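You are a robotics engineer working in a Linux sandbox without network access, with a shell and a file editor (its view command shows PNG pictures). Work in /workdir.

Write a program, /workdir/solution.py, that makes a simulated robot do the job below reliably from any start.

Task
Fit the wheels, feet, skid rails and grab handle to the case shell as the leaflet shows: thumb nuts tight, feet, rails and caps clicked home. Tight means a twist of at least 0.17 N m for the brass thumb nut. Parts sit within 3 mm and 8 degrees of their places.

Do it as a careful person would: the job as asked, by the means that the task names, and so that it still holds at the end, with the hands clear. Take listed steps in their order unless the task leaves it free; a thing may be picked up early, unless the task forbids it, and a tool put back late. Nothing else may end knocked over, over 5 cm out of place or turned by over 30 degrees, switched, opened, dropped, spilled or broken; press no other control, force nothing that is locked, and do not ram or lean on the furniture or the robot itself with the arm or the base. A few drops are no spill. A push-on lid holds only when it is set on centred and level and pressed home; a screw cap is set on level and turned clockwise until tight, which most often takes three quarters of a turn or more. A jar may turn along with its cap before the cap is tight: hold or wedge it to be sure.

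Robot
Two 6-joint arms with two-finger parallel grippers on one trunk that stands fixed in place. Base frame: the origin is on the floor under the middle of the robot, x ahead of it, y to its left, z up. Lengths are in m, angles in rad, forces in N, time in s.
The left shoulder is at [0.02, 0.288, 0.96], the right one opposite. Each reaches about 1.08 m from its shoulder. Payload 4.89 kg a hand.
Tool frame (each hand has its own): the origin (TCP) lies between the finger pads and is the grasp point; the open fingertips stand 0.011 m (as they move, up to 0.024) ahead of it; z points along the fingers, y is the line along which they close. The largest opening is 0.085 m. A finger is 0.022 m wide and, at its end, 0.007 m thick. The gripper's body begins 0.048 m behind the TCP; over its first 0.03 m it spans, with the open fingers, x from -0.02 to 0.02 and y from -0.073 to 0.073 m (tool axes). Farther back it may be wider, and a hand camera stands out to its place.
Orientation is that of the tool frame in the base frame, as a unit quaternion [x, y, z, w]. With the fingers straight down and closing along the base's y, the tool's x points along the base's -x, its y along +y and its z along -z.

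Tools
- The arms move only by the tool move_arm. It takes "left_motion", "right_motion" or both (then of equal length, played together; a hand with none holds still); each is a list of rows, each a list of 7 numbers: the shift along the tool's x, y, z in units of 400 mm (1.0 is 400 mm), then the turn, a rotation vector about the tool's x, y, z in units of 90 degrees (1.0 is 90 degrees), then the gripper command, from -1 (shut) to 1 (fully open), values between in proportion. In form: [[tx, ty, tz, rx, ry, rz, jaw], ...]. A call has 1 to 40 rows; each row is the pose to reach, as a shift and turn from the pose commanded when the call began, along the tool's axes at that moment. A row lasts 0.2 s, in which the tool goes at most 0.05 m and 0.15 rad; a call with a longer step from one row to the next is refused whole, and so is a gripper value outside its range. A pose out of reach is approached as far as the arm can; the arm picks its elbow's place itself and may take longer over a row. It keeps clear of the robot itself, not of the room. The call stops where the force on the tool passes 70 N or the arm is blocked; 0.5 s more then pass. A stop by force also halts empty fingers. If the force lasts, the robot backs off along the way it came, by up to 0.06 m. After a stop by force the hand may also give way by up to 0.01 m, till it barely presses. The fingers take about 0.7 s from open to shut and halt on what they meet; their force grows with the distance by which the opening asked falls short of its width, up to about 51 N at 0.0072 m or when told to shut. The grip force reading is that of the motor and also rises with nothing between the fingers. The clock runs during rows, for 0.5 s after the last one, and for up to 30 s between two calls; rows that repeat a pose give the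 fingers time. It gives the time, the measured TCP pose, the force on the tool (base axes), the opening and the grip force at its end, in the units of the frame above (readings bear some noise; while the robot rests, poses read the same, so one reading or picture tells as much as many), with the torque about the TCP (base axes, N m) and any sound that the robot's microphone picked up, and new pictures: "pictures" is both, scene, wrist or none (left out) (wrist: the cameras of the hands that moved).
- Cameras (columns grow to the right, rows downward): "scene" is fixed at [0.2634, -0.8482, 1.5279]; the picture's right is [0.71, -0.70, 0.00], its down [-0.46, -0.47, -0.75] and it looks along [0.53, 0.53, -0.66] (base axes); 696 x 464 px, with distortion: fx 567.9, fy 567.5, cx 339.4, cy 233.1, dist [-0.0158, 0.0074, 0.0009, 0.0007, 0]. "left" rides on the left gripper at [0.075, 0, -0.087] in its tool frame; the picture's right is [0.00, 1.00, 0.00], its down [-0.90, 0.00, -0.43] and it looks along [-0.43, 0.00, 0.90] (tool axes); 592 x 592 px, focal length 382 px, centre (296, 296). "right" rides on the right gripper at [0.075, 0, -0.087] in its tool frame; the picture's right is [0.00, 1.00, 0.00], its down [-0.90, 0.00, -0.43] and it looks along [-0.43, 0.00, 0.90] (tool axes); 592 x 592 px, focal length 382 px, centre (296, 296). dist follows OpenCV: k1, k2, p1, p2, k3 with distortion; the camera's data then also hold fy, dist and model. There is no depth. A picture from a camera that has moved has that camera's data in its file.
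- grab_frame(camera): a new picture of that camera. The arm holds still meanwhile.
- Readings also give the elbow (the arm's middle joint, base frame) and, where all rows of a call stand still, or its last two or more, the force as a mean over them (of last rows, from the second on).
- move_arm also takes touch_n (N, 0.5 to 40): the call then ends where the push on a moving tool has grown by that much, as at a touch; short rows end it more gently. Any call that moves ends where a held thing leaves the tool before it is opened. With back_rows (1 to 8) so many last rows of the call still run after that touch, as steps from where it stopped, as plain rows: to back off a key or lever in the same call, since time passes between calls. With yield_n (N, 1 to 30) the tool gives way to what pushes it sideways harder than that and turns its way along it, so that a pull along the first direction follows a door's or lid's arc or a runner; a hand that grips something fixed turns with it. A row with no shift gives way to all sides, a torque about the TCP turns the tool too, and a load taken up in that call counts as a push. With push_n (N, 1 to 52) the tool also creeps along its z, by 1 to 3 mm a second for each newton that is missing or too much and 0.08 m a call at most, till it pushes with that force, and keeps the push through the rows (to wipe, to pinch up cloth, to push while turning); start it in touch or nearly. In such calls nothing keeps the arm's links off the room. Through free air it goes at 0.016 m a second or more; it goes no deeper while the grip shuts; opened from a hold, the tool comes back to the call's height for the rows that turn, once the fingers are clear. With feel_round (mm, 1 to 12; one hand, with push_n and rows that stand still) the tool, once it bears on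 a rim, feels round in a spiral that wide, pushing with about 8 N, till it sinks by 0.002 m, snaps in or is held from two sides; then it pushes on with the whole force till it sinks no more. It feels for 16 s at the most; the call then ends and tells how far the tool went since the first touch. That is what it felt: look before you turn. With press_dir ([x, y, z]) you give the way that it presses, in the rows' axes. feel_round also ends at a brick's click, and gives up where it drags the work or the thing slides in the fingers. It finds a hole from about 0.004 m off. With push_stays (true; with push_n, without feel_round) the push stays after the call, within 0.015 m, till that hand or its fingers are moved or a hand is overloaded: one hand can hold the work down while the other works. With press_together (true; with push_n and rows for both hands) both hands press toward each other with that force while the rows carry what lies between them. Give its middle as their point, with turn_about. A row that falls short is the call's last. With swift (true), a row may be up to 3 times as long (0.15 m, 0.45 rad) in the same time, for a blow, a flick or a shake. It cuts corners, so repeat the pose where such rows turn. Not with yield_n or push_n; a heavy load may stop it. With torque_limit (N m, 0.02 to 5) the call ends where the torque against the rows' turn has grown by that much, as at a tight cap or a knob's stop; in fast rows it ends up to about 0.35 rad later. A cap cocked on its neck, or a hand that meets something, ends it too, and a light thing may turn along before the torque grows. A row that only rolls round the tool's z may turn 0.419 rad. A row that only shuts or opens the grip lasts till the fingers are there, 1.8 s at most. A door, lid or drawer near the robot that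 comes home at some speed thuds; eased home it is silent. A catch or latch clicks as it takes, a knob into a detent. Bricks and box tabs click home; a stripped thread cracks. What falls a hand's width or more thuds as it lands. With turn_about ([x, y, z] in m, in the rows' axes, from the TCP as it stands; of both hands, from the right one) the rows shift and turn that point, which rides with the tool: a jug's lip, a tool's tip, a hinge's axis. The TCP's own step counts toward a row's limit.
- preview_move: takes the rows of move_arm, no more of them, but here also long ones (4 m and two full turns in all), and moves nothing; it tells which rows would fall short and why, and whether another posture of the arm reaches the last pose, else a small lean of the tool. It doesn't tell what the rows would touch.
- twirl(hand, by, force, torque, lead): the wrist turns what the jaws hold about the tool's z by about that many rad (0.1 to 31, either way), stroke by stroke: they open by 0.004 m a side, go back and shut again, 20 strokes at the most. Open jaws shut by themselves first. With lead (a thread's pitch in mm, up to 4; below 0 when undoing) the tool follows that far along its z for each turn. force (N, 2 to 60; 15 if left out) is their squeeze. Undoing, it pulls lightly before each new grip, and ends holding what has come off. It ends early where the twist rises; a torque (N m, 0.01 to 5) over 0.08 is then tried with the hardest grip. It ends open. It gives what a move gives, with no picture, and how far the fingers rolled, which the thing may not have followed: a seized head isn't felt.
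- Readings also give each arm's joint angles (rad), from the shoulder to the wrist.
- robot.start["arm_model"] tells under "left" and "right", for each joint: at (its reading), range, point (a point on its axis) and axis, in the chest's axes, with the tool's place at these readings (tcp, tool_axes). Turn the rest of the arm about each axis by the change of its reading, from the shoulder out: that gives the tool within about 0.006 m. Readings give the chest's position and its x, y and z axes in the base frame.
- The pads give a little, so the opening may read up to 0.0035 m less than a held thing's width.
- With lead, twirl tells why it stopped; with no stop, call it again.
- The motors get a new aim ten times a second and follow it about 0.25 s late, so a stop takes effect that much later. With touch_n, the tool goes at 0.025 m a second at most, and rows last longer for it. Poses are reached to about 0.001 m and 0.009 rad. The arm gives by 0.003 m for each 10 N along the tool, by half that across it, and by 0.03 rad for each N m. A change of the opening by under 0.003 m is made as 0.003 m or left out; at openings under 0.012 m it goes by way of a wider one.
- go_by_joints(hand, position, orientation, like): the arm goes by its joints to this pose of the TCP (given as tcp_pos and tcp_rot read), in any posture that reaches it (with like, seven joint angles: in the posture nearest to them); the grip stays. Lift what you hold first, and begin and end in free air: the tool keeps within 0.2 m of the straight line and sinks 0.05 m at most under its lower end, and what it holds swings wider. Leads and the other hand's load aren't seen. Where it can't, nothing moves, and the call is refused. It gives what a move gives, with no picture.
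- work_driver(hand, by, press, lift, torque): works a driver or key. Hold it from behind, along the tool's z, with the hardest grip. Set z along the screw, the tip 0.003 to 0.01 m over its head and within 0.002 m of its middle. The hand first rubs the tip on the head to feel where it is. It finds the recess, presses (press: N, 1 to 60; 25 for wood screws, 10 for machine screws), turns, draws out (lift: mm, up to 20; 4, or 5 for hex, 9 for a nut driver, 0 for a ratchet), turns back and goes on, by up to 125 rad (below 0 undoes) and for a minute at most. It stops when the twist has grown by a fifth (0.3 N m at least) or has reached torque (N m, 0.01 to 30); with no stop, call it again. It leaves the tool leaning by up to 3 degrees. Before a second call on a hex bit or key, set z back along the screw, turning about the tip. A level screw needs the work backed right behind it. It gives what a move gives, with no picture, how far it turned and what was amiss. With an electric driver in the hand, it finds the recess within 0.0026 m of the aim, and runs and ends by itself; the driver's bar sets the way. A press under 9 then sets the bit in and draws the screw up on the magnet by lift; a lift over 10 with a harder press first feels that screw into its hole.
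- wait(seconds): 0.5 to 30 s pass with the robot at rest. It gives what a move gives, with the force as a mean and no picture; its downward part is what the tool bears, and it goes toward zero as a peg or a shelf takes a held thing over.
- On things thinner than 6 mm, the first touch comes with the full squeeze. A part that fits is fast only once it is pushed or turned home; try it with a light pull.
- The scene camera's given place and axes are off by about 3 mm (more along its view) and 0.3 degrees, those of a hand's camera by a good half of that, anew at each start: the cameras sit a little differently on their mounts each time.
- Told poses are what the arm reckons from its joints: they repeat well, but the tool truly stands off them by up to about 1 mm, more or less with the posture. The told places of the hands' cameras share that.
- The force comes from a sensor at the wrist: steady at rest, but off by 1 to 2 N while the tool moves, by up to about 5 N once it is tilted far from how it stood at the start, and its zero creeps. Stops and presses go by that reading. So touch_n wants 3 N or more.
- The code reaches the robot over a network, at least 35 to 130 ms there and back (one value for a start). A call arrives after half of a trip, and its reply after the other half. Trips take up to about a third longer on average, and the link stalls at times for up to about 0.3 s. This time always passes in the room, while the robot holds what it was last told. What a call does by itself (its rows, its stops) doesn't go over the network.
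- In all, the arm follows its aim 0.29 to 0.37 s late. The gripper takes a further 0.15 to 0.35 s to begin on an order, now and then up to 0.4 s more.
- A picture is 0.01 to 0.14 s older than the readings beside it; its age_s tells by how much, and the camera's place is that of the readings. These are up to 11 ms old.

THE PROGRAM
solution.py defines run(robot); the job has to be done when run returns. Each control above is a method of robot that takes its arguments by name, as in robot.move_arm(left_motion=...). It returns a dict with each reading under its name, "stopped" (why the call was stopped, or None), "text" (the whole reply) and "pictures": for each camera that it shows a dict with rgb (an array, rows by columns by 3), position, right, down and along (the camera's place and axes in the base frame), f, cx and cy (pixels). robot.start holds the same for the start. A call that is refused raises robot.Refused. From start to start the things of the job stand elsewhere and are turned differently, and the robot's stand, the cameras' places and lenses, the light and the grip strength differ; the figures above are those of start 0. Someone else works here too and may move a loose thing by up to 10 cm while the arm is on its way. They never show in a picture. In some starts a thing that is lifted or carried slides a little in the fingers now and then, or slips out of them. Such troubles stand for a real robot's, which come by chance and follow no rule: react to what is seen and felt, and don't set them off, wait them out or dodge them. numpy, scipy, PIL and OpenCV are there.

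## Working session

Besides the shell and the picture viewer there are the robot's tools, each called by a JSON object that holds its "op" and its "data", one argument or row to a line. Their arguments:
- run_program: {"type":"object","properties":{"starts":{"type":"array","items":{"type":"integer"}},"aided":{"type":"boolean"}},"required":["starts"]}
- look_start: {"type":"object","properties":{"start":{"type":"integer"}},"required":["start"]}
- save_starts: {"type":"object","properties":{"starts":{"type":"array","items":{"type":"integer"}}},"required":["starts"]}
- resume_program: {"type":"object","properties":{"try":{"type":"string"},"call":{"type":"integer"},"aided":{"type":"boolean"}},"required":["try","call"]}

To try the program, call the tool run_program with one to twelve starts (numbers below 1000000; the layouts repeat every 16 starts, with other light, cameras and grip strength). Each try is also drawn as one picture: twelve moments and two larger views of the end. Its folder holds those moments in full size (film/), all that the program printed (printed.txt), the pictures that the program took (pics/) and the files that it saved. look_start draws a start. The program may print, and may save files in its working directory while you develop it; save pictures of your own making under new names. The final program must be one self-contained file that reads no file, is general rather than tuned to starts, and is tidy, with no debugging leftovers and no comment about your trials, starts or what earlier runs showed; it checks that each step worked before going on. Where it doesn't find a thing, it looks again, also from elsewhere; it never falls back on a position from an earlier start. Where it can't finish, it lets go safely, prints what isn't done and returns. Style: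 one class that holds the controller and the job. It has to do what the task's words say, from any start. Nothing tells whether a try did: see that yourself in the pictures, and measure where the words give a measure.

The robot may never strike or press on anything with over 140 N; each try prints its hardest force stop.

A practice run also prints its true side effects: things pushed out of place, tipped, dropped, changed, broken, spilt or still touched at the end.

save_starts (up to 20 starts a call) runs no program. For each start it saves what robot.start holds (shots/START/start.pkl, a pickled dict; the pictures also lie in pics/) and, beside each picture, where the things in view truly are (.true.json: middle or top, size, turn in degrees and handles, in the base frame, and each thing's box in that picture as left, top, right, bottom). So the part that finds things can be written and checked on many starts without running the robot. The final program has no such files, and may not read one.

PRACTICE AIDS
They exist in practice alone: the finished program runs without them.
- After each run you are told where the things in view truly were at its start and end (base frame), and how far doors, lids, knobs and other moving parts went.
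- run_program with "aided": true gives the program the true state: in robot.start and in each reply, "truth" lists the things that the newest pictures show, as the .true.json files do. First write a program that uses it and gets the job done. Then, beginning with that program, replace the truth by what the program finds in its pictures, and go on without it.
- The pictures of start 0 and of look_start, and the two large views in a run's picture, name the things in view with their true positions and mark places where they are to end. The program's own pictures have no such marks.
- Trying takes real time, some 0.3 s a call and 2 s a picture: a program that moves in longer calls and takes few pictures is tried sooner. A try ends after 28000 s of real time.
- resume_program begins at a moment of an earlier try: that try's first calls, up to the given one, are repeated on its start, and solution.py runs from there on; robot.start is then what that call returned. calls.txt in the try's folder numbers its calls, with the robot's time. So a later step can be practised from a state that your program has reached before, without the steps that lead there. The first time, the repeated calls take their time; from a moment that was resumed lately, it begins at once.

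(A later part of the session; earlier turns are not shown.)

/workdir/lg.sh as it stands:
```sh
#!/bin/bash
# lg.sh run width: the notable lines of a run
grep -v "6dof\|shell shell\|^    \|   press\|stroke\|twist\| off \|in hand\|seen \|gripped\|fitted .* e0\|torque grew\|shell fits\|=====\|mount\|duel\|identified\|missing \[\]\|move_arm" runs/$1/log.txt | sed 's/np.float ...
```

{"op": "run_program", "data": {
  "starts": [48,49,50,51,52,53,54,55]
}}

```text
start 48: the program ran to its end; ended at 1616 s after 554 calls; force stops 0; side effects: none; picture: runs/024_start48/film.png
truly, at the start (base frame, m): teal case shell middle [0.907, -0.183, 0.785], turned -93.0 degrees; black wheel housing middle [0.708, 0.015, 0.759], turned -161.0 degrees; orange case wheel middle [0.957, -0.427, 0.78], turned 172.0 degrees; grey axle keeper middle [0.959, 0.15, 0.759], turned -99.0 degrees; black wheel housing middle [0.716, 0.251, 0.759], turned 113.0 degrees; orange case wheel middle [0.945, -0.516, 0.78], turned 172.0 degrees; grey axle keeper middle [0.945, 0.062, 0.759], turned -99.0 degrees; black grab handle middle [0.667, -0.395, 0.757], turned -97.0 degrees; black case foot middle [0.75, -0.462, 0.754], turned -80.0 degrees; grey skid rail middle [0.99, 0.239, 0.748], turned 81.0 degrees; red handle cap middle [0.679, -0.255, 0.747], turned 143.0 degrees; black case foot middle [0.909, -0.697, 0.754], turned -151.0 degrees; grey skid rail middle [0.773, 0.353, 0.748], turned -128.0 degrees; red handle cap middle [0.815, -0.414, 0.747], turned 22.0 degrees; brass thumb nut middle [0.681, -0.161, 0.746], turned -82.0 degrees; brass thumb nut middle [0.861, -0.569, 0.746], turned -159.0 degrees
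truly, at the end (base frame, m): teal case shell middle [0.745, -0.145, 0.785], turned -107.0 degrees; black wheel housing middle [0.734, -0.282, 0.799], turned 74.0 degrees; orange case wheel middle [0.812, -0.023, 0.814], turned 163.0 degrees; grey axle keeper middle [0.81, -0.023, 0.821], turned -107.0 degrees; black wheel housing middle [0.812, -0.023, 0.799], turned 73.0 degrees; orange case wheel middle [0.734, -0.281, 0.814], turned 164.0 degrees; grey axle keeper middle [0.734, -0.281, 0.821], turned -107.0 degrees; black grab handle middle [0.681, -0.125, 0.797], turned 73.0 degrees; black case foot middle [0.634, -0.252, 0.813], turned 104.0 degrees; grey skid rail middle [0.752, -0.222, 0.788], turned 73.0 degrees; red handle cap middle [0.665, -0.177, 0.794], turned -141.0 degrees; black case foot middle [0.711, 0.006, 0.813], turned 104.0 degrees; grey skid rail middle [0.793, -0.084, 0.788], turned -107.0 degrees; red handle cap middle [0.696, -0.073, 0.794], turned 111.0 degrees; brass thumb nut middle [0.861, -0.038, 0.829], turned 174.0 degrees; brass thumb nut middle [0.761, -0.008, 0.83], turned -167.0 degrees
Setback: the thumb nut is not in the fingers
Setback: a part slipped from the right hand
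All parts are fitted.

start 49: the program ran to its end; ended at 5568 s after 2484 calls; force stops 0; side effects: none; picture: runs/024_start49/film.png
truly, at the start (base frame, m): teal case shell middle [0.827, -0.063, 0.785], turned 86.0 degrees; black wheel housing middle [0.799, 0.168, 0.759], turned 93.0 degrees; orange case wheel middle [0.968, -0.313, 0.78], turned 166.0 degrees; grey axle keeper middle [0.954, 0.268, 0.759], turned -90.0 degrees; black wheel housing middle [0.771, 0.267, 0.759], turned -98.0 degrees; orange case wheel middle [0.946, -0.401, 0.78], turned 166.0 degrees; grey axle keeper middle [0.954, 0.178, 0.759], turned -90.0 degrees; black grab handle middle [0.725, -0.356, 0.757], turned -82.0 degrees; black case foot middle [0.827, -0.287, 0.754], turned -162.0 degrees; grey skid rail middle [1.019, 0.386, 0.748], turned 72.0 degrees; red handle cap middle [0.961, -0.514, 0.747], turned -10.0 degrees; black case foot middle [0.844, -0.361, 0.754], turned 142.0 degrees; grey skid rail middle [0.844, 0.442, 0.748], turned 97.0 degrees; red handle cap middle [0.826, -0.42, 0.747], turned -164.0 degrees; brass thumb nut middle [1.096, -0.429, 0.746], turned 162.0 degrees; brass thumb nut middle [0.869, -0.445, 0.746], turned -91.0 degrees
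truly, at the end (base frame, m): 
Setback: the foot has moved
Setback: a part slipped from the left hand
Setback: the rail does not go on
Setback: the rail does not go on
Setback: the rail does not go on
Setback: the rail does not go on
Setback: the rail does not go on
Setback: the rail does not go on
Setback: the rail does not go on
Setback: the rail does not go on
Setback: the rail does not go on
Setback: the rail does not go on
Setback: the rail does not go on
Setback: the rail does not go on
Setback: the rail does not go on
Setback: the rail does not go on
Setback: the rail does not go on
Setback: the rail does not go on
Setback: a part slipped from the left hand
Setback: the rail does not go on
Setback: the rail does not go on
Setback: the rail does not go on
Setback: a part slipped from the right hand
Not fitted: 1 x rail, 1 x handle, 2 x cap

start 50: the program ran to its end; ended at 2192 s after 598 calls; force stops 0; side effects: none; picture: runs/024_start50/film.png
truly, at the start (base frame, m): teal case shell middle [0.816, 0.004, 0.785], turned -9.0 degrees; black wheel housing middle [0.726, 0.239, 0.759], turned -105.0 degrees; orange case wheel middle [1.052, -0.233, 0.78], turned -179.0 degrees; grey axle keeper middle [0.911, 0.303, 0.759], turned -84.0 degrees; black wheel housing middle [0.907, 0.404, 0.759], turned 91.0 degrees; orange case wheel middle [1.054, -0.323, 0.78], turned -179.0 degrees; grey axle keeper middle [0.921, 0.213, 0.759], turned -84.0 degrees; black grab handle middle [0.725, -0.344, 0.757], turned 89.0 degrees; black case foot middle [0.828, -0.371, 0.754], turned 21.0 degrees; grey skid rail middle [0.681, 0.339, 0.748], turned 72.0 degrees; red handle cap middle [0.675, -0.162, 0.747], turned -101.0 degrees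; black case foot middle [0.844, -0.225, 0.754], turned -137.0 degrees; grey skid rail middle [0.714, 0.469, 0.748], turned 64.0 degrees; red handle cap middle [0.918, -0.223, 0.747], turned -8.0 degrees; brass thumb nut middle [0.909, -0.495, 0.746], turned -101.0 degrees; brass thumb nut middle [0.953, -0.36, 0.746], turned 79.0 degrees
truly, at the end (base frame, m): teal case shell middle [0.718, 0.061, 0.785], turned -87.0 degrees; black wheel housing middle [0.753, -0.072, 0.799], turned -87.0 degrees; orange case wheel middle [0.74, 0.198, 0.814], turned -177.0 degrees; grey axle keeper middle [0.739, 0.197, 0.821], turned -87.0 degrees; black wheel housing middle [0.739, 0.197, 0.799], turned -87.0 degrees; orange case wheel middle [0.753, -0.071, 0.814], turned -177.0 degrees; grey axle keeper middle [0.753, -0.072, 0.821], turned -88.0 degrees; black grab handle middle [0.725, -0.344, 0.757], turned 89.0 degrees; black case foot middle [0.828, -0.371, 0.754], turned 21.0 degrees; grey skid rail middle [0.681, 0.339, 0.748], turned 72.0 degrees; red handle cap middle [0.675, -0.162, 0.747], turned -101.0 degrees; black case foot middle [0.844, -0.225, 0.754], turned -137.0 degrees; grey skid rail middle [0.714, 0.469, 0.748], turned 64.0 degrees; red handle cap middle [0.918, -0.223, 0.747], turned -8.0 degrees; brass thumb nut middle [0.665, -0.224, 0.746], turned 18.0 degrees; brass thumb nut middle [0.701, -0.075, 0.83], turned 85.0 degrees
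Setback: a part slipped from the right hand
Setback: a part slipped from the right hand
Not fitted: 1 x thumb nut, 2 x foot, 2 x rail, 1 x handle, 2 x cap

start 51: the program ran to its end; ended at 1420 s after 527 calls; force stops 0; side effects: none; picture: runs/024_start51/film.png
truly, at the start (base frame, m): teal case shell middle [0.807, -0.113, 0.785], turned -87.0 degrees; black wheel housing middle [0.723, 0.142, 0.759], turned -86.0 degrees; orange case wheel middle [0.878, -0.349, 0.78], turned 178.0 degrees; grey axle keeper middle [0.894, 0.218, 0.759], turned -90.0 degrees; black wheel housing middle [0.713, 0.222, 0.759], turned -102.0 degrees; orange case wheel middle [0.875, -0.439, 0.78], turned 178.0 degrees; grey axle keeper middle [0.893, 0.128, 0.759], turned -90.0 degrees; black grab handle middle [0.753, -0.44, 0.757], turned 135.0 degrees; black case foot middle [0.976, -0.199, 0.754], turned -106.0 degrees; grey skid rail middle [0.95, 0.337, 0.748], turned -116.0 degrees; red handle cap middle [0.654, -0.314, 0.747], turned 74.0 degrees; black case foot middle [1.03, -0.54, 0.754], turned -53.0 degrees; grey skid rail middle [0.734, 0.349, 0.748], turned 33.0 degrees; red handle cap middle [0.754, -0.324, 0.747], turned -115.0 degrees; brass thumb nut middle [0.783, -0.565, 0.746], turned -18.0 degrees; brass thumb nut middle [0.719, -0.545, 0.746], turned -30.0 degrees
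truly, at the end (base frame, m): teal case shell middle [0.73, -0.113, 0.785], turned -98.0 degrees; black wheel housing middle [0.74, -0.251, 0.799], turned -98.0 degrees; orange case wheel middle [0.74, -0.251, 0.814], turned 173.0 degrees; grey axle keeper middle [0.776, 0.016, 0.821], turned -98.0 degrees; black wheel housing middle [0.777, 0.016, 0.799], turned -98.0 degrees; orange case wheel middle [0.777, 0.016, 0.814], turned 172.0 degrees; grey axle keeper middle [0.74, -0.251, 0.821], turned -98.0 degrees; black grab handle middle [0.663, -0.104, 0.797], turned -98.0 degrees; black case foot middle [0.673, 0.031, 0.813], turned 112.0 degrees; grey skid rail middle [0.748, -0.189, 0.788], turned -98.0 degrees; red handle cap middle [0.67, -0.051, 0.794], turned 114.0 degrees; black case foot middle [0.636, -0.237, 0.813], turned 88.0 degrees; grey skid rail middle [0.768, -0.046, 0.788], turned 82.0 degrees; red handle cap middle [0.655, -0.158, 0.794], turned -91.0 degrees; brass thumb nut middle [0.828, 0.009, 0.83], turned -33.0 degrees; brass thumb nut middle [0.725, 0.024, 0.83], turned -1.0 degrees
All parts are fitted.

start 52: the program ran to its end; ended at 2449 s after 547 calls; force stops 0; side effects: none; picture: runs/024_start52/film.png
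truly, at the start (base frame, m): teal case shell middle [0.85, -0.046, 0.785], turned -84.0 degrees; black wheel housing middle [0.674, -0.049, 0.759], turned 0.0 degrees; orange case wheel middle [0.943, -0.309, 0.78], turned -174.0 degrees; grey axle keeper middle [0.91, 0.285, 0.759], turned -90.0 degrees; black wheel housing middle [1.002, 0.37, 0.759], turned 86.0 degrees; orange case wheel middle [0.952, -0.398, 0.78], turned -174.0 degrees; grey axle keeper middle [0.91, 0.195, 0.759], turned -90.0 degrees; black grab handle middle [0.743, -0.544, 0.757], turned 58.0 degrees; black case foot middle [0.834, -0.479, 0.754], turned -115.0 degrees; grey skid rail middle [0.739, 0.312, 0.748], turned -69.0 degrees; red handle cap middle [1.002, -0.233, 0.747], turned -98.0 degrees; black case foot middle [1.04, -0.416, 0.754], turned 85.0 degrees; grey skid rail middle [0.776, 0.421, 0.748], turned -98.0 degrees; red handle cap middle [0.691, -0.353, 0.747], turned -83.0 degrees; brass thumb nut middle [0.703, -0.149, 0.746], turned -174.0 degrees; brass thumb nut middle [0.75, -0.406, 0.746], turned 106.0 degrees
truly, at the end (base frame, m): teal case shell middle [0.74, -0.065, 0.785], turned -81.0 degrees; black wheel housing middle [0.748, 0.073, 0.799], turned 99.0 degrees; orange case wheel middle [0.789, -0.194, 0.814], turned -171.0 degrees; grey axle keeper middle [0.747, 0.073, 0.821], turned -81.0 degrees; black wheel housing middle [0.789, -0.194, 0.799], turned 99.0 degrees; orange case wheel middle [0.748, 0.074, 0.814], turned -171.0 degrees; grey axle keeper middle [0.789, -0.194, 0.821], turned -82.0 degrees; black grab handle middle [0.743, -0.544, 0.757], turned 58.0 degrees; black case foot middle [0.834, -0.479, 0.754], turned -115.0 degrees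; grey skid rail middle [0.739, 0.312, 0.748], turned -69.0 degrees; red handle cap middle [1.002, -0.233, 0.747], turned -98.0 degrees; black case foot middle [1.04, -0.416, 0.754], turned 85.0 degrees; grey skid rail middle [0.776, 0.421, 0.748], turned -98.0 degrees; red handle cap middle [0.824, -0.608, 0.747], turned -113.0 degrees; brass thumb nut middle [0.696, 0.065, 0.83], turned 162.0 degrees; brass thumb nut middle [0.737, -0.202, 0.83], turned 108.0 degrees
Setback: a part slipped from the right hand
Setback: a part slipped from the right hand
Setback: no way to bring the thumb nut to its seat
Setback: no way to bring the thumb nut to its seat
Setback: no way to bring the thumb nut to its seat
Setback: no way to bring the thumb nut to its seat
Setback: no way to bring the thumb nut to its seat
Setback: no way to bring the thumb nut to its seat
Setback: no way to bring the thumb nut to its seat
Setback: no way to bring the thumb nut to its seat
Setback: no way to bring the thumb nut to its seat
Setback: no way to bring the thumb nut to its seat
Setback: no way to bring the thumb nut to its seat
Setback: no way to bring the thumb nut to its seat
Setback: no way to bring the thumb nut to its seat
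Setback: no way to bring the thumb nut to its seat
Setback: no way to bring the thumb nut to its seat
Setback: no way to bring the thumb nut to its seat
Setback: no way to bring the thumb nut to its seat
Not fitted: 1 x thumb nut, 2 x foot, 2 x rail, 1 x handle, 2 x cap

start 53: the program ran to its end; ended at 2580 s after 591 calls; force stops 0; side effects: none; picture: runs/024_start53/film.png
truly, at the start (base frame, m): teal case shell middle [0.825, -0.05, 0.785], turned -90.0 degrees; black wheel housing middle [0.715, 0.219, 0.759], turned -133.0 degrees; orange case wheel middle [0.929, -0.302, 0.78], turned 163.0 degrees; grey axle keeper middle [0.926, 0.277, 0.759], turned -97.0 degrees; black wheel housing middle [0.711, 0.463, 0.759], turned -23.0 degrees; orange case wheel middle [0.902, -0.388, 0.78], turned 163.0 degrees; grey axle keeper middle [0.916, 0.188, 0.759], turned -97.0 degrees; black grab handle middle [0.85, -0.509, 0.757], turned -41.0 degrees; black case foot middle [0.694, -0.366, 0.754], turned 12.0 degrees; grey skid rail middle [0.759, 0.331, 0.748], turned -86.0 degrees; red handle cap middle [0.662, -0.258, 0.747], turned 106.0 degrees; black case foot middle [0.788, -0.357, 0.754], turned 77.0 degrees; grey skid rail middle [0.961, 0.395, 0.748], turned -65.0 degrees; red handle cap middle [0.735, -0.421, 0.747], turned -148.0 degrees; brass thumb nut middle [0.686, -0.094, 0.746], turned -44.0 degrees; brass thumb nut middle [1.034, -0.294, 0.746], turned 128.0 degrees
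truly, at the end (base frame, m): teal case shell middle [0.726, -0.071, 0.785], turned -92.0 degrees; black wheel housing middle [0.76, 0.063, 0.799], turned -92.0 degrees; orange case wheel middle [0.76, 0.063, 0.814], turned 178.0 degrees; grey axle keeper middle [0.748, -0.206, 0.821], turned -92.0 degrees; black wheel housing middle [0.749, -0.207, 0.799], turned 88.0 degrees; orange case wheel middle [0.749, -0.207, 0.814], turned 178.0 degrees; grey axle keeper middle [0.759, 0.063, 0.821], turned -92.0 degrees; black grab handle middle [0.85, -0.509, 0.757], turned -41.0 degrees; black case foot middle [0.694, -0.366, 0.754], turned 12.0 degrees; grey skid rail middle [0.759, 0.331, 0.748], turned -86.0 degrees; red handle cap middle [0.776, -0.593, 0.747], turned 78.0 degrees; black case foot middle [0.788, -0.357, 0.754], turned 77.0 degrees; grey skid rail middle [0.961, 0.395, 0.748], turned -65.0 degrees; red handle cap middle [0.735, -0.421, 0.747], turned -148.0 degrees; brass thumb nut middle [0.697, -0.205, 0.83], turned -53.0 degrees; brass thumb nut middle [0.708, 0.065, 0.83], turned -134.0 degrees
Setback: a part slipped from the left hand
Setback: a part slipped from the left hand
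Setback: no way to bring the thumb nut to its seat
Setback: no way to bring the thumb nut to its seat
Setback: no way to bring the thumb nut to its seat
Setback: no way to bring the thumb nut to its seat
Setback: no way to bring the thumb nut to its seat
Setback: no way to bring the thumb nut to its seat
Setback: no way to bring the thumb nut to its seat
Setback: no way to bring the thumb nut to its seat
Setback: no way to bring the thumb nut to its seat
Setback: no way to bring the thumb nut to its seat
Setback: no way to bring the thumb nut to its seat
Setback: no way to bring the thumb nut to its seat
Setback: no way to bring the thumb nut to its seat
Setback: no way to bring the thumb nut to its seat
Setback: no way to bring the thumb nut to its seat
Setback: no way to bring the thumb nut to its seat
Setback: no way to bring the thumb nut to its seat
Setback: no way to bring the thumb nut to its seat
Not fitted: 1 x thumb nut, 2 x foot, 2 x rail, 1 x handle, 2 x cap

start 54: the program ran to its end; ended at 2187 s after 729 calls; force stops 0; side effects: none; picture: runs/024_start54/film.png
truly, at the start (base frame, m): teal case shell middle [0.839, -0.051, 0.785], turned -84.0 degrees; black wheel housing middle [0.676, 0.11, 0.759], turned -6.0 degrees; orange case wheel middle [0.928, -0.3, 0.78], turned -179.0 degrees; grey axle keeper middle [0.915, 0.282, 0.759], turned -90.0 degrees; black wheel housing middle [0.844, 0.462, 0.759], turned 55.0 degrees; orange case wheel middle [0.93, -0.39, 0.78], turned -179.0 degrees; grey axle keeper middle [0.916, 0.192, 0.759], turned -90.0 degrees; black grab handle middle [0.686, -0.423, 0.757], turned 76.0 degrees; black case foot middle [0.83, -0.438, 0.754], turned -7.0 degrees; grey skid rail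 middle [0.698, 0.303, 0.748], turned -80.0 degrees; red handle cap middle [0.781, -0.547, 0.747], turned 23.0 degrees; black case foot middle [1.005, -0.304, 0.754], turned 84.0 degrees; grey skid rail middle [0.729, 0.244, 0.748], turned -101.0 degrees; red handle cap middle [0.802, -0.312, 0.747], turned -50.0 degrees; brass thumb nut middle [0.661, -0.222, 0.746], turned 176.0 degrees; brass thumb nut middle [0.746, -0.32, 0.746], turned 40.0 degrees
truly, at the end (base frame, m): teal case shell middle [0.722, -0.089, 0.785], turned -96.0 degrees; black wheel housing middle [0.734, -0.226, 0.799], turned -97.0 degrees; orange case wheel middle [0.734, -0.225, 0.814], turned 174.0 degrees; grey axle keeper middle [0.764, 0.042, 0.821], turned -97.0 degrees; black wheel housing middle [0.764, 0.042, 0.799], turned 84.0 degrees; orange case wheel middle [0.765, 0.043, 0.814], turned 174.0 degrees; grey axle keeper middle [0.734, -0.226, 0.821], turned -97.0 degrees; black grab handle middle [0.654, -0.081, 0.797], turned 84.0 degrees; black case foot middle [0.661, 0.054, 0.813], turned -122.0 degrees; grey skid rail middle [0.742, -0.163, 0.788], turned 84.0 degrees; black case foot middle [0.631, -0.214, 0.813], turned 129.0 degrees; grey skid rail middle [0.758, -0.02, 0.788], turned -96.0 degrees; red handle cap middle [0.648, -0.135, 0.794], turned 55.0 degrees; brass thumb nut middle [0.713, 0.048, 0.83], turned -178.0 degrees; brass thumb nut middle [0.683, -0.22, 0.83], turned 40.0 degrees; brass thumb nut middle [0.816, 0.037, 0.83], turned -136.0 degrees
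Setback: a part slipped from the left hand
Setback: a part slipped from the right hand
Setback: a part slipped from the right hand
All parts are fitted.

start 55: the program ran to its end; ended at 1663 s after 563 calls; force stops 0; side effects: none; picture: runs/024_start55/film.png
truly, at the start (base frame, m): teal case shell middle [0.797, -0.094, 0.785], turned 173.0 degrees; black wheel housing middle [0.701, 0.138, 0.759], turned 63.0 degrees; orange case wheel middle [0.933, -0.395, 0.78], turned -157.0 degrees; grey axle keeper middle [0.996, 0.219, 0.759], turned -106.0 degrees; black wheel housing middle [0.797, 0.254, 0.759], turned 122.0 degrees; orange case wheel middle [0.969, -0.478, 0.78], turned -157.0 degrees; grey axle keeper middle [0.971, 0.133, 0.759], turned -106.0 degrees; black grab handle middle [0.648, -0.332, 0.757], turned 103.0 degrees; black case foot middle [0.827, -0.453, 0.754], turned -3.0 degrees; grey skid rail middle [0.88, 0.438, 0.748], turned -142.0 degrees; red handle cap middle [0.984, -0.284, 0.747], turned 76.0 degrees; black case foot middle [0.866, -0.278, 0.754], turned 116.0 degrees; grey skid rail middle [0.68, 0.34, 0.748], turned -6.0 degrees; red handle cap middle [0.732, -0.478, 0.747], turned 82.0 degrees; brass thumb nut middle [1.024, -0.097, 0.746], turned 42.0 degrees; brass thumb nut middle [0.679, -0.493, 0.746], turned -139.0 degrees
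truly, at the end (base frame, m): teal case shell middle [0.744, -0.011, 0.785], turned 96.0 degrees; black wheel housing middle [0.704, 0.121, 0.799], turned -85.0 degrees; orange case wheel middle [0.729, -0.148, 0.814], turned -174.0 degrees; grey axle keeper middle [0.73, -0.148, 0.821], turned -84.0 degrees; black wheel housing middle [0.729, -0.148, 0.799], turned 96.0 degrees; orange case wheel middle [0.703, 0.121, 0.814], turned 5.0 degrees; grey axle keeper middle [0.703, 0.12, 0.821], turned -84.0 degrees; black grab handle middle [0.812, -0.005, 0.797], turned -85.0 degrees; black case foot middle [0.807, 0.131, 0.813], turned -99.0 degrees; grey skid rail middle [0.709, 0.058, 0.788], turned -84.0 degrees; red handle cap middle [0.817, -0.058, 0.794], turned 156.0 degrees; black case foot middle [0.833, -0.138, 0.813], turned -82.0 degrees; grey skid rail middle [0.723, -0.085, 0.788], turned -84.0 degrees; red handle cap middle [0.806, 0.049, 0.794], turned -167.0 degrees; brass thumb nut middle [0.755, 0.126, 0.83], turned -33.0 degrees; brass thumb nut middle [0.651, 0.116, 0.83], turned -113.0 degrees
Setback: the fingers met something beside the foot
All parts are fitted.
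```

```bash
cd /workdir; cp -r src /tmp/src_024; for s in 50 52 53; do echo == $s; ./lg.sh 024_start$s 175 | grep -v "near \|\] plan \|\] down \|berth\|slid" | tr -s ' ' | awk '{k=$3 $4 $5 $6 $7 $8; if (c[k]++<2) print}' | head -32; done
```

```text
== 50
Setback: a part slipped from the right hand
[134 446s] missing [('thumb nut', 1)]
[138 467s] identify thumb nut [ 0.92 -0.46 0.75] => 0.84/0.84 [-0. 0. -1.] | 0.83/0.76[ 0. -0. 1.] 0.83/0.76[ 0. -0. 1.]
[299 924s] shift thumb nut right 0.267 from [-0. 0. -1.] to [-0. 0. -1.] tilt 0.0
[308 960s] set down thumb nut [ 0.82 -0.48 0.75] [-0. 0. -1.] -1.101 -0.068
[314 976s] identify thumb nut [ 0.82 -0.48 0.75] => 0.83/0.83 [-0. 0. -1.] | 0.82/0.75[-0. 0. 1.] 0.82/0.75[ 0. -0. 1.]
[314 976s] shift thumb nut right 0.267 from [-0. -0. -1.] to [-0. 0. -1.] tilt 0.0
[322 1018s] set down thumb nut [ 0.82 -0.48 0.75] [-0. 0. -1.] -0.897 -0.443
[328 1035s] identify thumb nut [ 0.82 -0.48 0.75] => 0.83/0.83 [-0. -0. -1.] | 0.81/0.75[-0. -0. 1.] 0.81/0.75[0. 0. 1.]
Setback: a part slipped from the right hand
[362 1187s] missing [('thumb nut', 1), ('rail', 1)]
[366 1205s] identify rail [0.72 0.33 0.75] => 0.84/0.86 [ 0. -0. 1.] | 0.71/0.56[ 0.7 -0. 0.7] 0.77/0.55[ 1. -0. 0.]
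[371 1238s] identify thumb nut [ 0.82 -0.49 0.75] => 0.83/0.83 [-0. -0. -1.] | 0.82/0.76[-0. 0. 1.] 0.82/0.76[ 0. -0. 1.]
[385 1297s] identify thumb nut [ 0.82 -0.5 0.75] => 0.82/0.82 [ 0. 0. -1.] | 0.80/0.74[ 0. -0. 1.] 0.80/0.74[-0. 0. 1.]
[399 1356s] identify thumb nut [ 0.82 -0.5 0.75] => 0.82/0.82 [-0. -0. -1.] | 0.81/0.75[0. 0. 1.] 0.81/0.75[-0. -0. 1.]
[567 2058s] shift thumb nut right 3.456 from [-0. -0. -1.] to [1. 0. 0.] tilt 40.0
[576 2106s] set down thumb nut [ 0.76 -0.49 0.75] [1. 0. 0.] 5.398 5.012
[581 2123s] identify thumb nut [ 0.76 -0.5 0.75] => 0.85/0.85 [-0.87 0.5 -0. ] | 0.55/0.57[0. 0. 1.] 0.60/0.55[-0.6 0.1 0.8]
[581 2123s] shift thumb nut right 2.892 from [-1. 0. -0.] to [0. 0. 1.] tilt 35.0
[589 2153s] set down thumb nut [ 0.66 -0.22 0.74] [0. 0. 1.] 6.35 6.582
[594 2172s] identify thumb nut [ 0.66 -0.22 0.75] => 0.88/0.90 [0. 0. 1.] | 0.78/0.70[-0. 0. -1.] 0.78/0.70[-0. 0. -1.]
Not fitted: 1 x thumb nut, 2 x foot, 2 x rail, 1 x handle, 2 x cap
cpu 432.057986785
== 52
[26 105s] shift thumb nut right 0.0 from [ 0. -0. 1.] to [0. 0. 1.] tilt 0.0
[34 137s] set down thumb nut [ 0.82 -0.61 0.74] [0. 0. 1.] -1.5 0.231
[40 152s] identify thumb nut [ 0.82 -0.61 0.75] => 0.88/0.90 [-0. -0. 1.] | 0.76/0.70[-0. -0. -1.] 0.76/0.70[ 0. 0. -1.]
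Setback: a part slipped from the right hand
[139 463s] missing [('thumb nut', 1)]
[143 483s] identify thumb nut [ 0.77 -0.31 0.75] => 0.79/0.77 [ 0. 0. -1.] | 0.82/0.73[0. 0. 1.] 0.82/0.73[0. 0. 1.]
Setback: a part slipped from the right hand
[213 700s] missing [('thumb nut', 1)]
[218 725s] identify thumb nut [ 0.72 -0.27 0.76] => 0.79/0.79 [-1. -0. 0.] | 0.54/0.56[-0. -0. 1.] 0.54/0.54[-0. -0. -1.]
[271 874s] shift thumb nut right 1.511 from [1. 0. 0.] to [0.57 0. 0.82] tilt 15.0
[280 926s] set down thumb nut [ 0.7 -0.45 0.74] [0.57 0. 0.82] -0.621 0.273
[285 944s] identify thumb nut [ 0.7 -0.45 0.75] => 0.85/0.87 [-0. 0. 1.] | 0.74/0.67[-0. -0. -1.] 0.73/0.66[ 0. -0. -1.]
[337 1099s] shift cap right 0.0 from [-0. -0. 1.] to [0. 0. 1.] tilt 0.0
[346 1150s] set down cap [ 0.82 -0.61 0.74] [0. 0. 1.] -1.5 -0.01
[352 1165s] identify cap [ 0.82 -0.61 0.75] => 0.89/0.91 [ 0. -0. 1.] | 0.83/0.79[ 0. -0. -1.] 0.83/0.79[-0. 0. -1.]
Setback: no way to bring the thumb nut to its seat
Setback: no way to bring the thumb nut to its seat
Not fitted: 1 x thumb nut, 2 x foot, 2 x rail, 1 x handle, 2 x cap
cpu 579.740378731
== 53
Setback: a part slipped from the left hand
[31 140s] missing [('housing', 1)]
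[35 158s] identify housing [0.71 0.21 0.76] => 0.82/0.84 [0. 0. 1.] | 0.80/0.80[-0. 0. -1.] 0.79/0.79[ 0. -0. -1.]
[64 256s] shift thumb nut right 0.0 from [-0. 0. 1.] to [0. 0. 1.] tilt 0.0
[74 294s] set down thumb nut [ 0.71 -0.51 0.74] [0. 0. 1.] -1.5 0.061
[80 311s] identify thumb nut [ 0.71 -0.51 0.75] => 0.89/0.91 [ 0. -0. 1.] | 0.79/0.72[-0. -0. -1.] 0.79/0.72[ 0. 0. -1.]
[80 311s] shift cap right 0.0 from [ 0. -0. 1.] to [0. 0. 1.] tilt 0.0
[88 342s] set down cap [ 0.78 -0.59 0.74] [0. 0. 1.] -1.5 0.451
[94 358s] identify cap [ 0.78 -0.59 0.75] => 0.90/0.92 [0. 0. 1.] | 0.86/0.82[ 0. -0. -1.] 0.86/0.81[-0. -0. -1.]
[266 819s] shift thumb nut right 2.588 from [-0. -0. 1.] to [0. 0. 1.] tilt 40.0
[279 866s] set down thumb nut [0.7 0.19 0.74] [0. 0. 1.] -0.248 0.321
[287 898s] identify thumb nut [0.7 0.19 0.75] => 0.83/0.85 [ 0. -0. 1.] | 0.71/0.65[ 0. 0. -1.] 0.71/0.65[-0. -0. -1.]
Setback: a part slipped from the left hand
[307 981s] missing [('thumb nut', 1)]
[311 999s] identify thumb nut [0.76 0.2 0.75] => 0.74/0.71 [ 0. 0. -1.] | 0.77/0.67[-0. -0. 1.] 0.77/0.67[-0. -0. 1.]
[311 999s] shift thumb nut right 0.787 from [-0. 0. 1.] to [0. 0. 1.] tilt 20.0
[322 1048s] set down thumb nut [0.68 0.18 0.74] [0. 0. 1.] 0.114 0.665
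[329 1076s] identify thumb nut [0.68 0.18 0.75] => 0.82/0.84 [-0. -0. 1.] | 0.71/0.64[ 0.1 0. -1. ] 0.71/0.64[-0.1 -0. -1. ]
Setback: no way to bring the thumb nut to its seat
Setback: no way to bring the thumb nut to its seat
Not fitted: 1 x thumb nut, 2 x foot, 2 x rail, 1 x handle, 2 x cap
cpu 573.255299839
```

```bash
cd /workdir && wc -l src/*.py && cat src/a_geo.py src/b_arm.py
```

```text
   210 src/a_geo.py
    90 src/b_arm.py
   176 src/c_kit.py
   326 src/d_see.py
   141 src/e_plan.py
   411 src/f_job.py
   526 src/g_job.py
  1880 total
"""Fits wheels, feet, skid rails and grab handle to a case shell, in the leaflet's order.

The hand cameras find every part by its colour and measure it by fitting the edges of its shape. The shell is slid
to where the arms reach all its studs. Each part is then picked up, measured in the fingers, lined up with its seat,
let down by touch, pressed or screwed home, and checked in a picture.
"""
import math
from functools import lru_cache
from itertools import product, takewhile
from types import SimpleNamespace as Record

import cv2
import numpy as np
from scipy.spatial import ConvexHull, KDTree
from scipy.spatial.transform import Rotation

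MM = 0.001
DEGREE = math.pi / 180
EX, EY, EZ = np.eye(3)
HANDS = ('left', 'right')


# ---------------------------------------------------------------- poses

def frame(position=(0, 0, 0), axes=None):
    pose = np.eye(4)
    pose[:3, 3] = position
    if axes is not None:
        pose[:3, :3] = axes
    return pose


def turn(vector):
    return cv2.Rodrigues(np.asarray(vector, float))[0]


def turn_vector(axes):
    return Rotation.from_matrix(axes).as_rotvec()


def spin(angle, axis=EZ):
    return frame(axes=turn(axis * angle))


def inverse(pose):
    return frame(-pose[:3, :3].T @ pose[:3, 3], pose[:3, :3].T)


def apply(pose, points):
    return np.asarray(points) @ pose[:3, :3].T + pose[:3, 3]


def shifted(pose, shift):
    moved = np.array(pose)
    moved[..., :3, 3] += shift
    return moved


def turned(pose, vector, centre):
    """The pose turned about a point."""
    axes = turn(vector)
    return frame(centre + axes @ (pose[:3, 3] - centre), axes @ pose[:3, :3])


def unit(vector):
    return vector / np.linalg.norm(vector, axis=-1, keepdims=True)


def swing(start, end):
    """The shortest turn that brings one direction to another."""
    axis = np.cross(start, end)
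    sine = np.linalg.norm(axis)
    return (axis / sine if sine > 1e-9 else EY) * math.atan2(sine, start @ end)


def line(start, end, step=45 * MM, angle=0.13):
    """Poses on the straight way from one pose to another, the first left out."""
    shift, vector = end[:3, 3] - start[:3, 3], turn_vector(end[:3, :3] @ start[:3, :3].T)
    count = math.ceil(max(np.linalg.norm(shift) / step, np.linalg.norm(vector) / angle, 0.5))
    return [frame(start[:3, 3] + shift * k / count, turn(vector * k / count) @ start[:3, :3])
            for k in range(1, count + 1)]


# ---------------------------------------------------------------- shapes (given in mm)

def box(x0, x1, y0, y1, z0, z1):
    return np.array([(x, y, z) for x in (x0, x1) for y in (y0, y1) for z in (z0, z1)], float)


def ring(radius, z, x=0, y=0, sides=40):
    angle = np.arange(sides) * 2 * np.pi / sides
    return np.c_[x + radius * np.cos(angle), y + radius * np.sin(angle), np.full(sides, z)]


def lathe(profile, x=0, y=0, sides=40):
    return np.vstack([ring(radius, z, x, y, sides) for radius, z in profile])


def rectangle(x0, x1, y0, y1, z):
    return np.array([(x0, y0, z), (x1, y0, z), (x1, y1, z), (x0, y1, z)], float)


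def rounded(half_x, half_y, corner, z0, z1, fillet):
    """A block with round corners and a round top edge."""
    levels = [(corner, z0)] + [(corner - fillet * (1 - math.cos(a)) + 0.01, z1 - fillet * (1 - math.sin(a)))
                               for a in np.linspace(0, np.pi / 2, 6)]
    return np.vstack([lathe(levels, sx * (half_x - corner), sy * (half_y - corner), 28)
                      for sx in (-1, 1) for sy in (-1, 1)])


def mirrored(solids, axis):
    """The solids and their mirror images across one axis."""
    return list(solids) + [solid * (1 - 2 * axis) for solid in solids]


def depth_in(planes, points):
    """How far points lie outside a convex solid; below zero inside."""
    return (points @ planes[:, :3].T + planes[:, 3]).max(-1)


def outside(body, points):
    return np.min([depth_in(planes, points) for planes in body.planes], axis=0)


def lattice(low, high, step):
    """Evenly spread points that fill a box."""
    axes = [np.linspace(a, b, math.ceil((b - a) / step) + 1) for a, b in zip(low, high)]
    return np.stack(np.meshgrid(*axes, indexing='ij'), -1).reshape(-1, len(axes))


def solid_body(solids):
    """A body of convex solids."""
    hulls = [ConvexHull(points * MM) for points in solids]
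    corners = [hull.points[hull.vertices] for hull in hulls]
    middles = [(c.min(0) + c.max(0)) / 2 for c in corners]
    vertices = np.vstack(corners)
    middle = (vertices.min(0) + vertices.max(0)) / 2
    return Record(hulls=hulls, planes=[np.unique(hull.equations.round(7), axis=0) for hull in hulls],
                  corners=corners, middles=middles, vertices=vertices, middle=middle,
                  radii=[np.linalg.norm(c - m, axis=1).max() for c, m in zip(corners, middles)],
                  radius=np.linalg.norm(vertices - middle, axis=1).max())


def edged_body(solids, marks=(), faint=(), step=1.5):
    """A body with sample points on its edges and on the marks on its faces. Faint solids show no usable edges."""
    body = solid_body(list(solids) + list(faint))
    samples = []

    def sample(a, b, face_a, face_b, sharp, least=0.0):
        count = max(1, round(np.linalg.norm(b - a) / (step * MM)))
        along = (np.arange(count)[:, None] + 0.5) / count
        weight = max(np.linalg.norm(b - a) / count / (step * MM), least)
        return np.c_[a + along * (b - a), np.tile(np.r_[unit(b - a), face_a, face_b, sharp, weight], (count, 1))]

    for index, hull in enumerate(body.hulls[:len(solids)]):
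        own = []
        for face, (corners, neighbours) in enumerate(zip(hull.simplices, hull.neighbors)):
            for k, other in enumerate(neighbours):
                bend = hull.equations[face, :3] @ hull.equations[other, :3]
                if other > face and bend < 0.99999:
                    a, b = hull.points[np.delete(corners, k)]
                    own.append(sample(a, b, hull.equations[face, :3], hull.equations[other, :3], bend < 0.85))
        own = np.vstack(own)
        for other, planes in enumerate(body.planes):
            if other != index:
                own = own[depth_in(planes, own[:, :3]) > 0.05 * MM]
        samples.append(own)
    for outline, normal in marks:
        samples += [sample(a * MM, b * MM, normal, normal, True, 0.6) for a, b in zip(outline, np.roll(outline, 1, 0))]
    samples = np.vstack(samples)
    body.points, body.tangents, body.face_a, body.face_b = np.split(samples[:, :12], 4, axis=1)
    body.sharp, body.weights = samples[:, 12] > 0, samples[:, 13]
    return body


def skin(solids, step):
    """Points spread over the faces of convex solids."""
    points = []
    for hull in solid_body(solids).hulls:
        for a, b, c in hull.points[hull.simplices]:
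            count = math.ceil(max(np.linalg.norm(side) for side in (b - a, c - a, c - b)) / (step * MM))
            points += [a + (i * (b - a) + j * (c - a)) / count for i in range(count + 1) for j in range(count + 1 - i)]
    points = np.array(points)
    return points[np.unique(np.round(points / (0.7 * step * MM)), axis=0, return_index=True)[1]]


def hidden(points, eye, body, pose, margin=-0.15 * MM):
    """Which points the body, grown by the margin, hides from the eye."""
    back = inverse(pose)
    points, eye = apply(back, points), apply(back, eye)
    rays = points - eye
    squares = (rays ** 2).sum(1)

    def passing(middle, radius):
        closest = np.clip(rays @ (middle - eye) / squares, 0, 1)
        return ((eye + closest[:, None] * rays - middle) ** 2).sum(1) < (radius + 2 * abs(margin)) ** 2

    result = np.zeros(len(points), bool)
    if not passing(body.middle, body.radius).any():
        return result
    for planes, middle, radius in zip(body.planes, body.middles, body.radii):
        near = np.flatnonzero(passing(middle, radius) & ~result)
        if len(near):
            start = planes[:, :3] @ eye + planes[:, 3] - margin
            slope = rays[near] @ planes[:, :3].T
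            crossing = -start / np.where(np.abs(slope) < 1e-12, 1e-12, slope)
            enter = np.where(slope < 0, crossing, 0).max(1)
            leave = np.where(slope >= 0, crossing, 1).min(1)
            result[near] = enter < np.minimum(leave, 1)
    return result


# ---------------------------------------------------------------- the arms

ARM_BASE = np.array([0.06, -0.42, 0.96])
UPPER_ARM, FOREARM, SIDE_STEP, WRIST, HAND = 0.425, 0.392, 0.134, 0.1, 0.242
JOINT_LOW = np.array([-2.8, -1.5, 0.25, -1.0, 0.4, -2.9])
JOINT_HIGH = np.array([2.8, 1.85, 2.7, 3.0, 2.75, 2.9])
MIRROR = {'left': np.array([1.0, -1, 1]), 'right': np.ones(3)}
FULL_OPENING = 85 * MM
CAMERA = np.array([75, 0, -87]) * MM
DOWN = turn(EY * math.pi)


def arm_posture(hand, poses):
    """For tool poses, the joint angles (NaN out of reach) and the places of the wrist's three housings."""
    mirror = MIRROR[hand]
    axes = poses[..., :3, :3] * np.outer(mirror, mirror)
    ahead = axes[..., 2]
    outer = poses[..., :3, 3] * mirror - ARM_BASE - HAND * ahead
    with np.errstate(invalid='ignore'):
        pan = np.arctan2(outer[..., 1], outer[..., 0]) - np.arcsin(SIDE_STEP / np.hypot(outer[..., 0], outer[..., 1]))
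        out = np.stack([np.cos(pan), np.sin(pan), 0 * pan], -1)
        side = np.cross(EZ, out)
        link = unit(np.cross(ahead, side))
        inner = outer - WRIST * link
        far, high = (inner * out).sum(-1), inner[..., 2]
        elbow = np.arccos((far ** 2 + high ** 2 - UPPER_ARM ** 2 - FOREARM ** 2) / (2 * UPPER_ARM * FOREARM))
        lift = np.arctan2(far, high) - np.arctan2(FOREARM * np.sin(elbow), UPPER_ARM + FOREARM * np.cos(elbow))
        joints = np.stack([pan, lift, elbow, lift + elbow - np.arctan2(-link[..., 2], (link * out).sum(-1)),
                           np.arccos((ahead * side).sum(-1)),
                           np.arctan2((link * axes[..., 1]).sum(-1), -(link * axes[..., 0]).sum(-1))], -1)
    return joints, (np.stack([outer, inner, inner - SIDE_STEP * side], -2) + ARM_BASE) * mirror


def tool_pose(hand, joints):
    pan, lift, elbow, tilt, bend, roll = joints
    out, side = np.array([math.cos(pan), math.sin(pan), 0]), np.array([-math.sin(pan), math.cos(pan), 0])
    link = math.cos(lift + elbow - tilt) * out - math.sin(lift + elbow - tilt) * EZ
    ahead = math.cos(bend) * side + math.sin(bend) * np.cross(side, link)
    across = -math.cos(roll) * link - math.sin(roll) * np.cross(ahead, link)
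    position = ARM_BASE + SIDE_STEP * side + WRIST * link + HAND * ahead
    for length, angle in ((UPPER_ARM, lift), (FOREARM, lift + elbow)):
        position = position + length * (math.sin(angle) * out + math.cos(angle) * EZ)
    mirror = MIRROR[hand]
    return frame(position * mirror, np.c_[across, np.cross(ahead, across), ahead] * np.outer(mirror, mirror))


def reachable(hand, poses):
    joints = arm_posture(hand, poses)[0]
    return ((joints > JOINT_LOW) & (joints < JOINT_HIGH)).all(-1)


def within_reach(hand, pose):
    """The pose, drawn level toward the arm's base until the arm spans the distance."""
    inward = unit((ARM_BASE * MIRROR[hand] - pose[:3, 3]) * (1, 1, 0))
    options = shifted(np.tile(pose, (200, 1, 1)), np.arange(200)[:, None] * 2 * MM * inward)
    return options[np.argmax(arm_posture(hand, options)[0][:, 2] > JOINT_LOW[2] - 0.05)]


def fingertip(opening):
    """How far the fingertips stand ahead of the tool's origin."""
    return math.sqrt((57.1 * MM) ** 2 - (opening / 2 - 4.9 * MM) ** 2) - 32.9 * MM


@lru_cache(None)
def gripper_solids(millimetres):
    """The fingers at an opening, and the rest of the hand."""
    half, tip = millimetres / 2, fingertip(millimetres * MM) / MM
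    knuckle = [(13, half + 2, tip - 38), (13, half + 14, tip - 38), (13, half + 30, tip - 44),
               (18, half + 2, tip - 55), (13, half + 31, tip - 52), (19.5, 7, -80),
               (14, 61 + 0.08 * millimetres, -60 - 0.33 * millimetres)]
    fingers = [box(-11, 11, half, half + 7, tip - 37.5, tip), box(-7.5, 7.5, half + 5, half + 12, tip - 40, tip - 7)]
    rest_of_hand = [np.vstack([rectangle(-20, 20, -21, 21, -48), box(-30, 30, -40, 40, -105, -78)]),
                    lathe([(38, -200), (38, -100)], sides=12), box(-56, -30, -16, 16, -126, -79),
                    np.array([(x, y, z) for y in (-16, 16) for x, z in ((64, -91), (84, -80), (100, -108), (79, -119))])]
    return mirrored(fingers, EY), mirrored([np.vstack(mirrored([np.array(knuckle)], EX))], EY) + rest_of_hand


@lru_cache(None)
def gripper_body(millimetres):
    """What of the hand can stand in its camera's picture."""
    fingers, others = gripper_solids(millimetres)
    return solid_body(fingers + others[:3])


@lru_cache(None)
def gripper_points(millimetres):
    fingers, others = gripper_solids(millimetres)
    return skin(fingers, 5), skin(others, 10)
```

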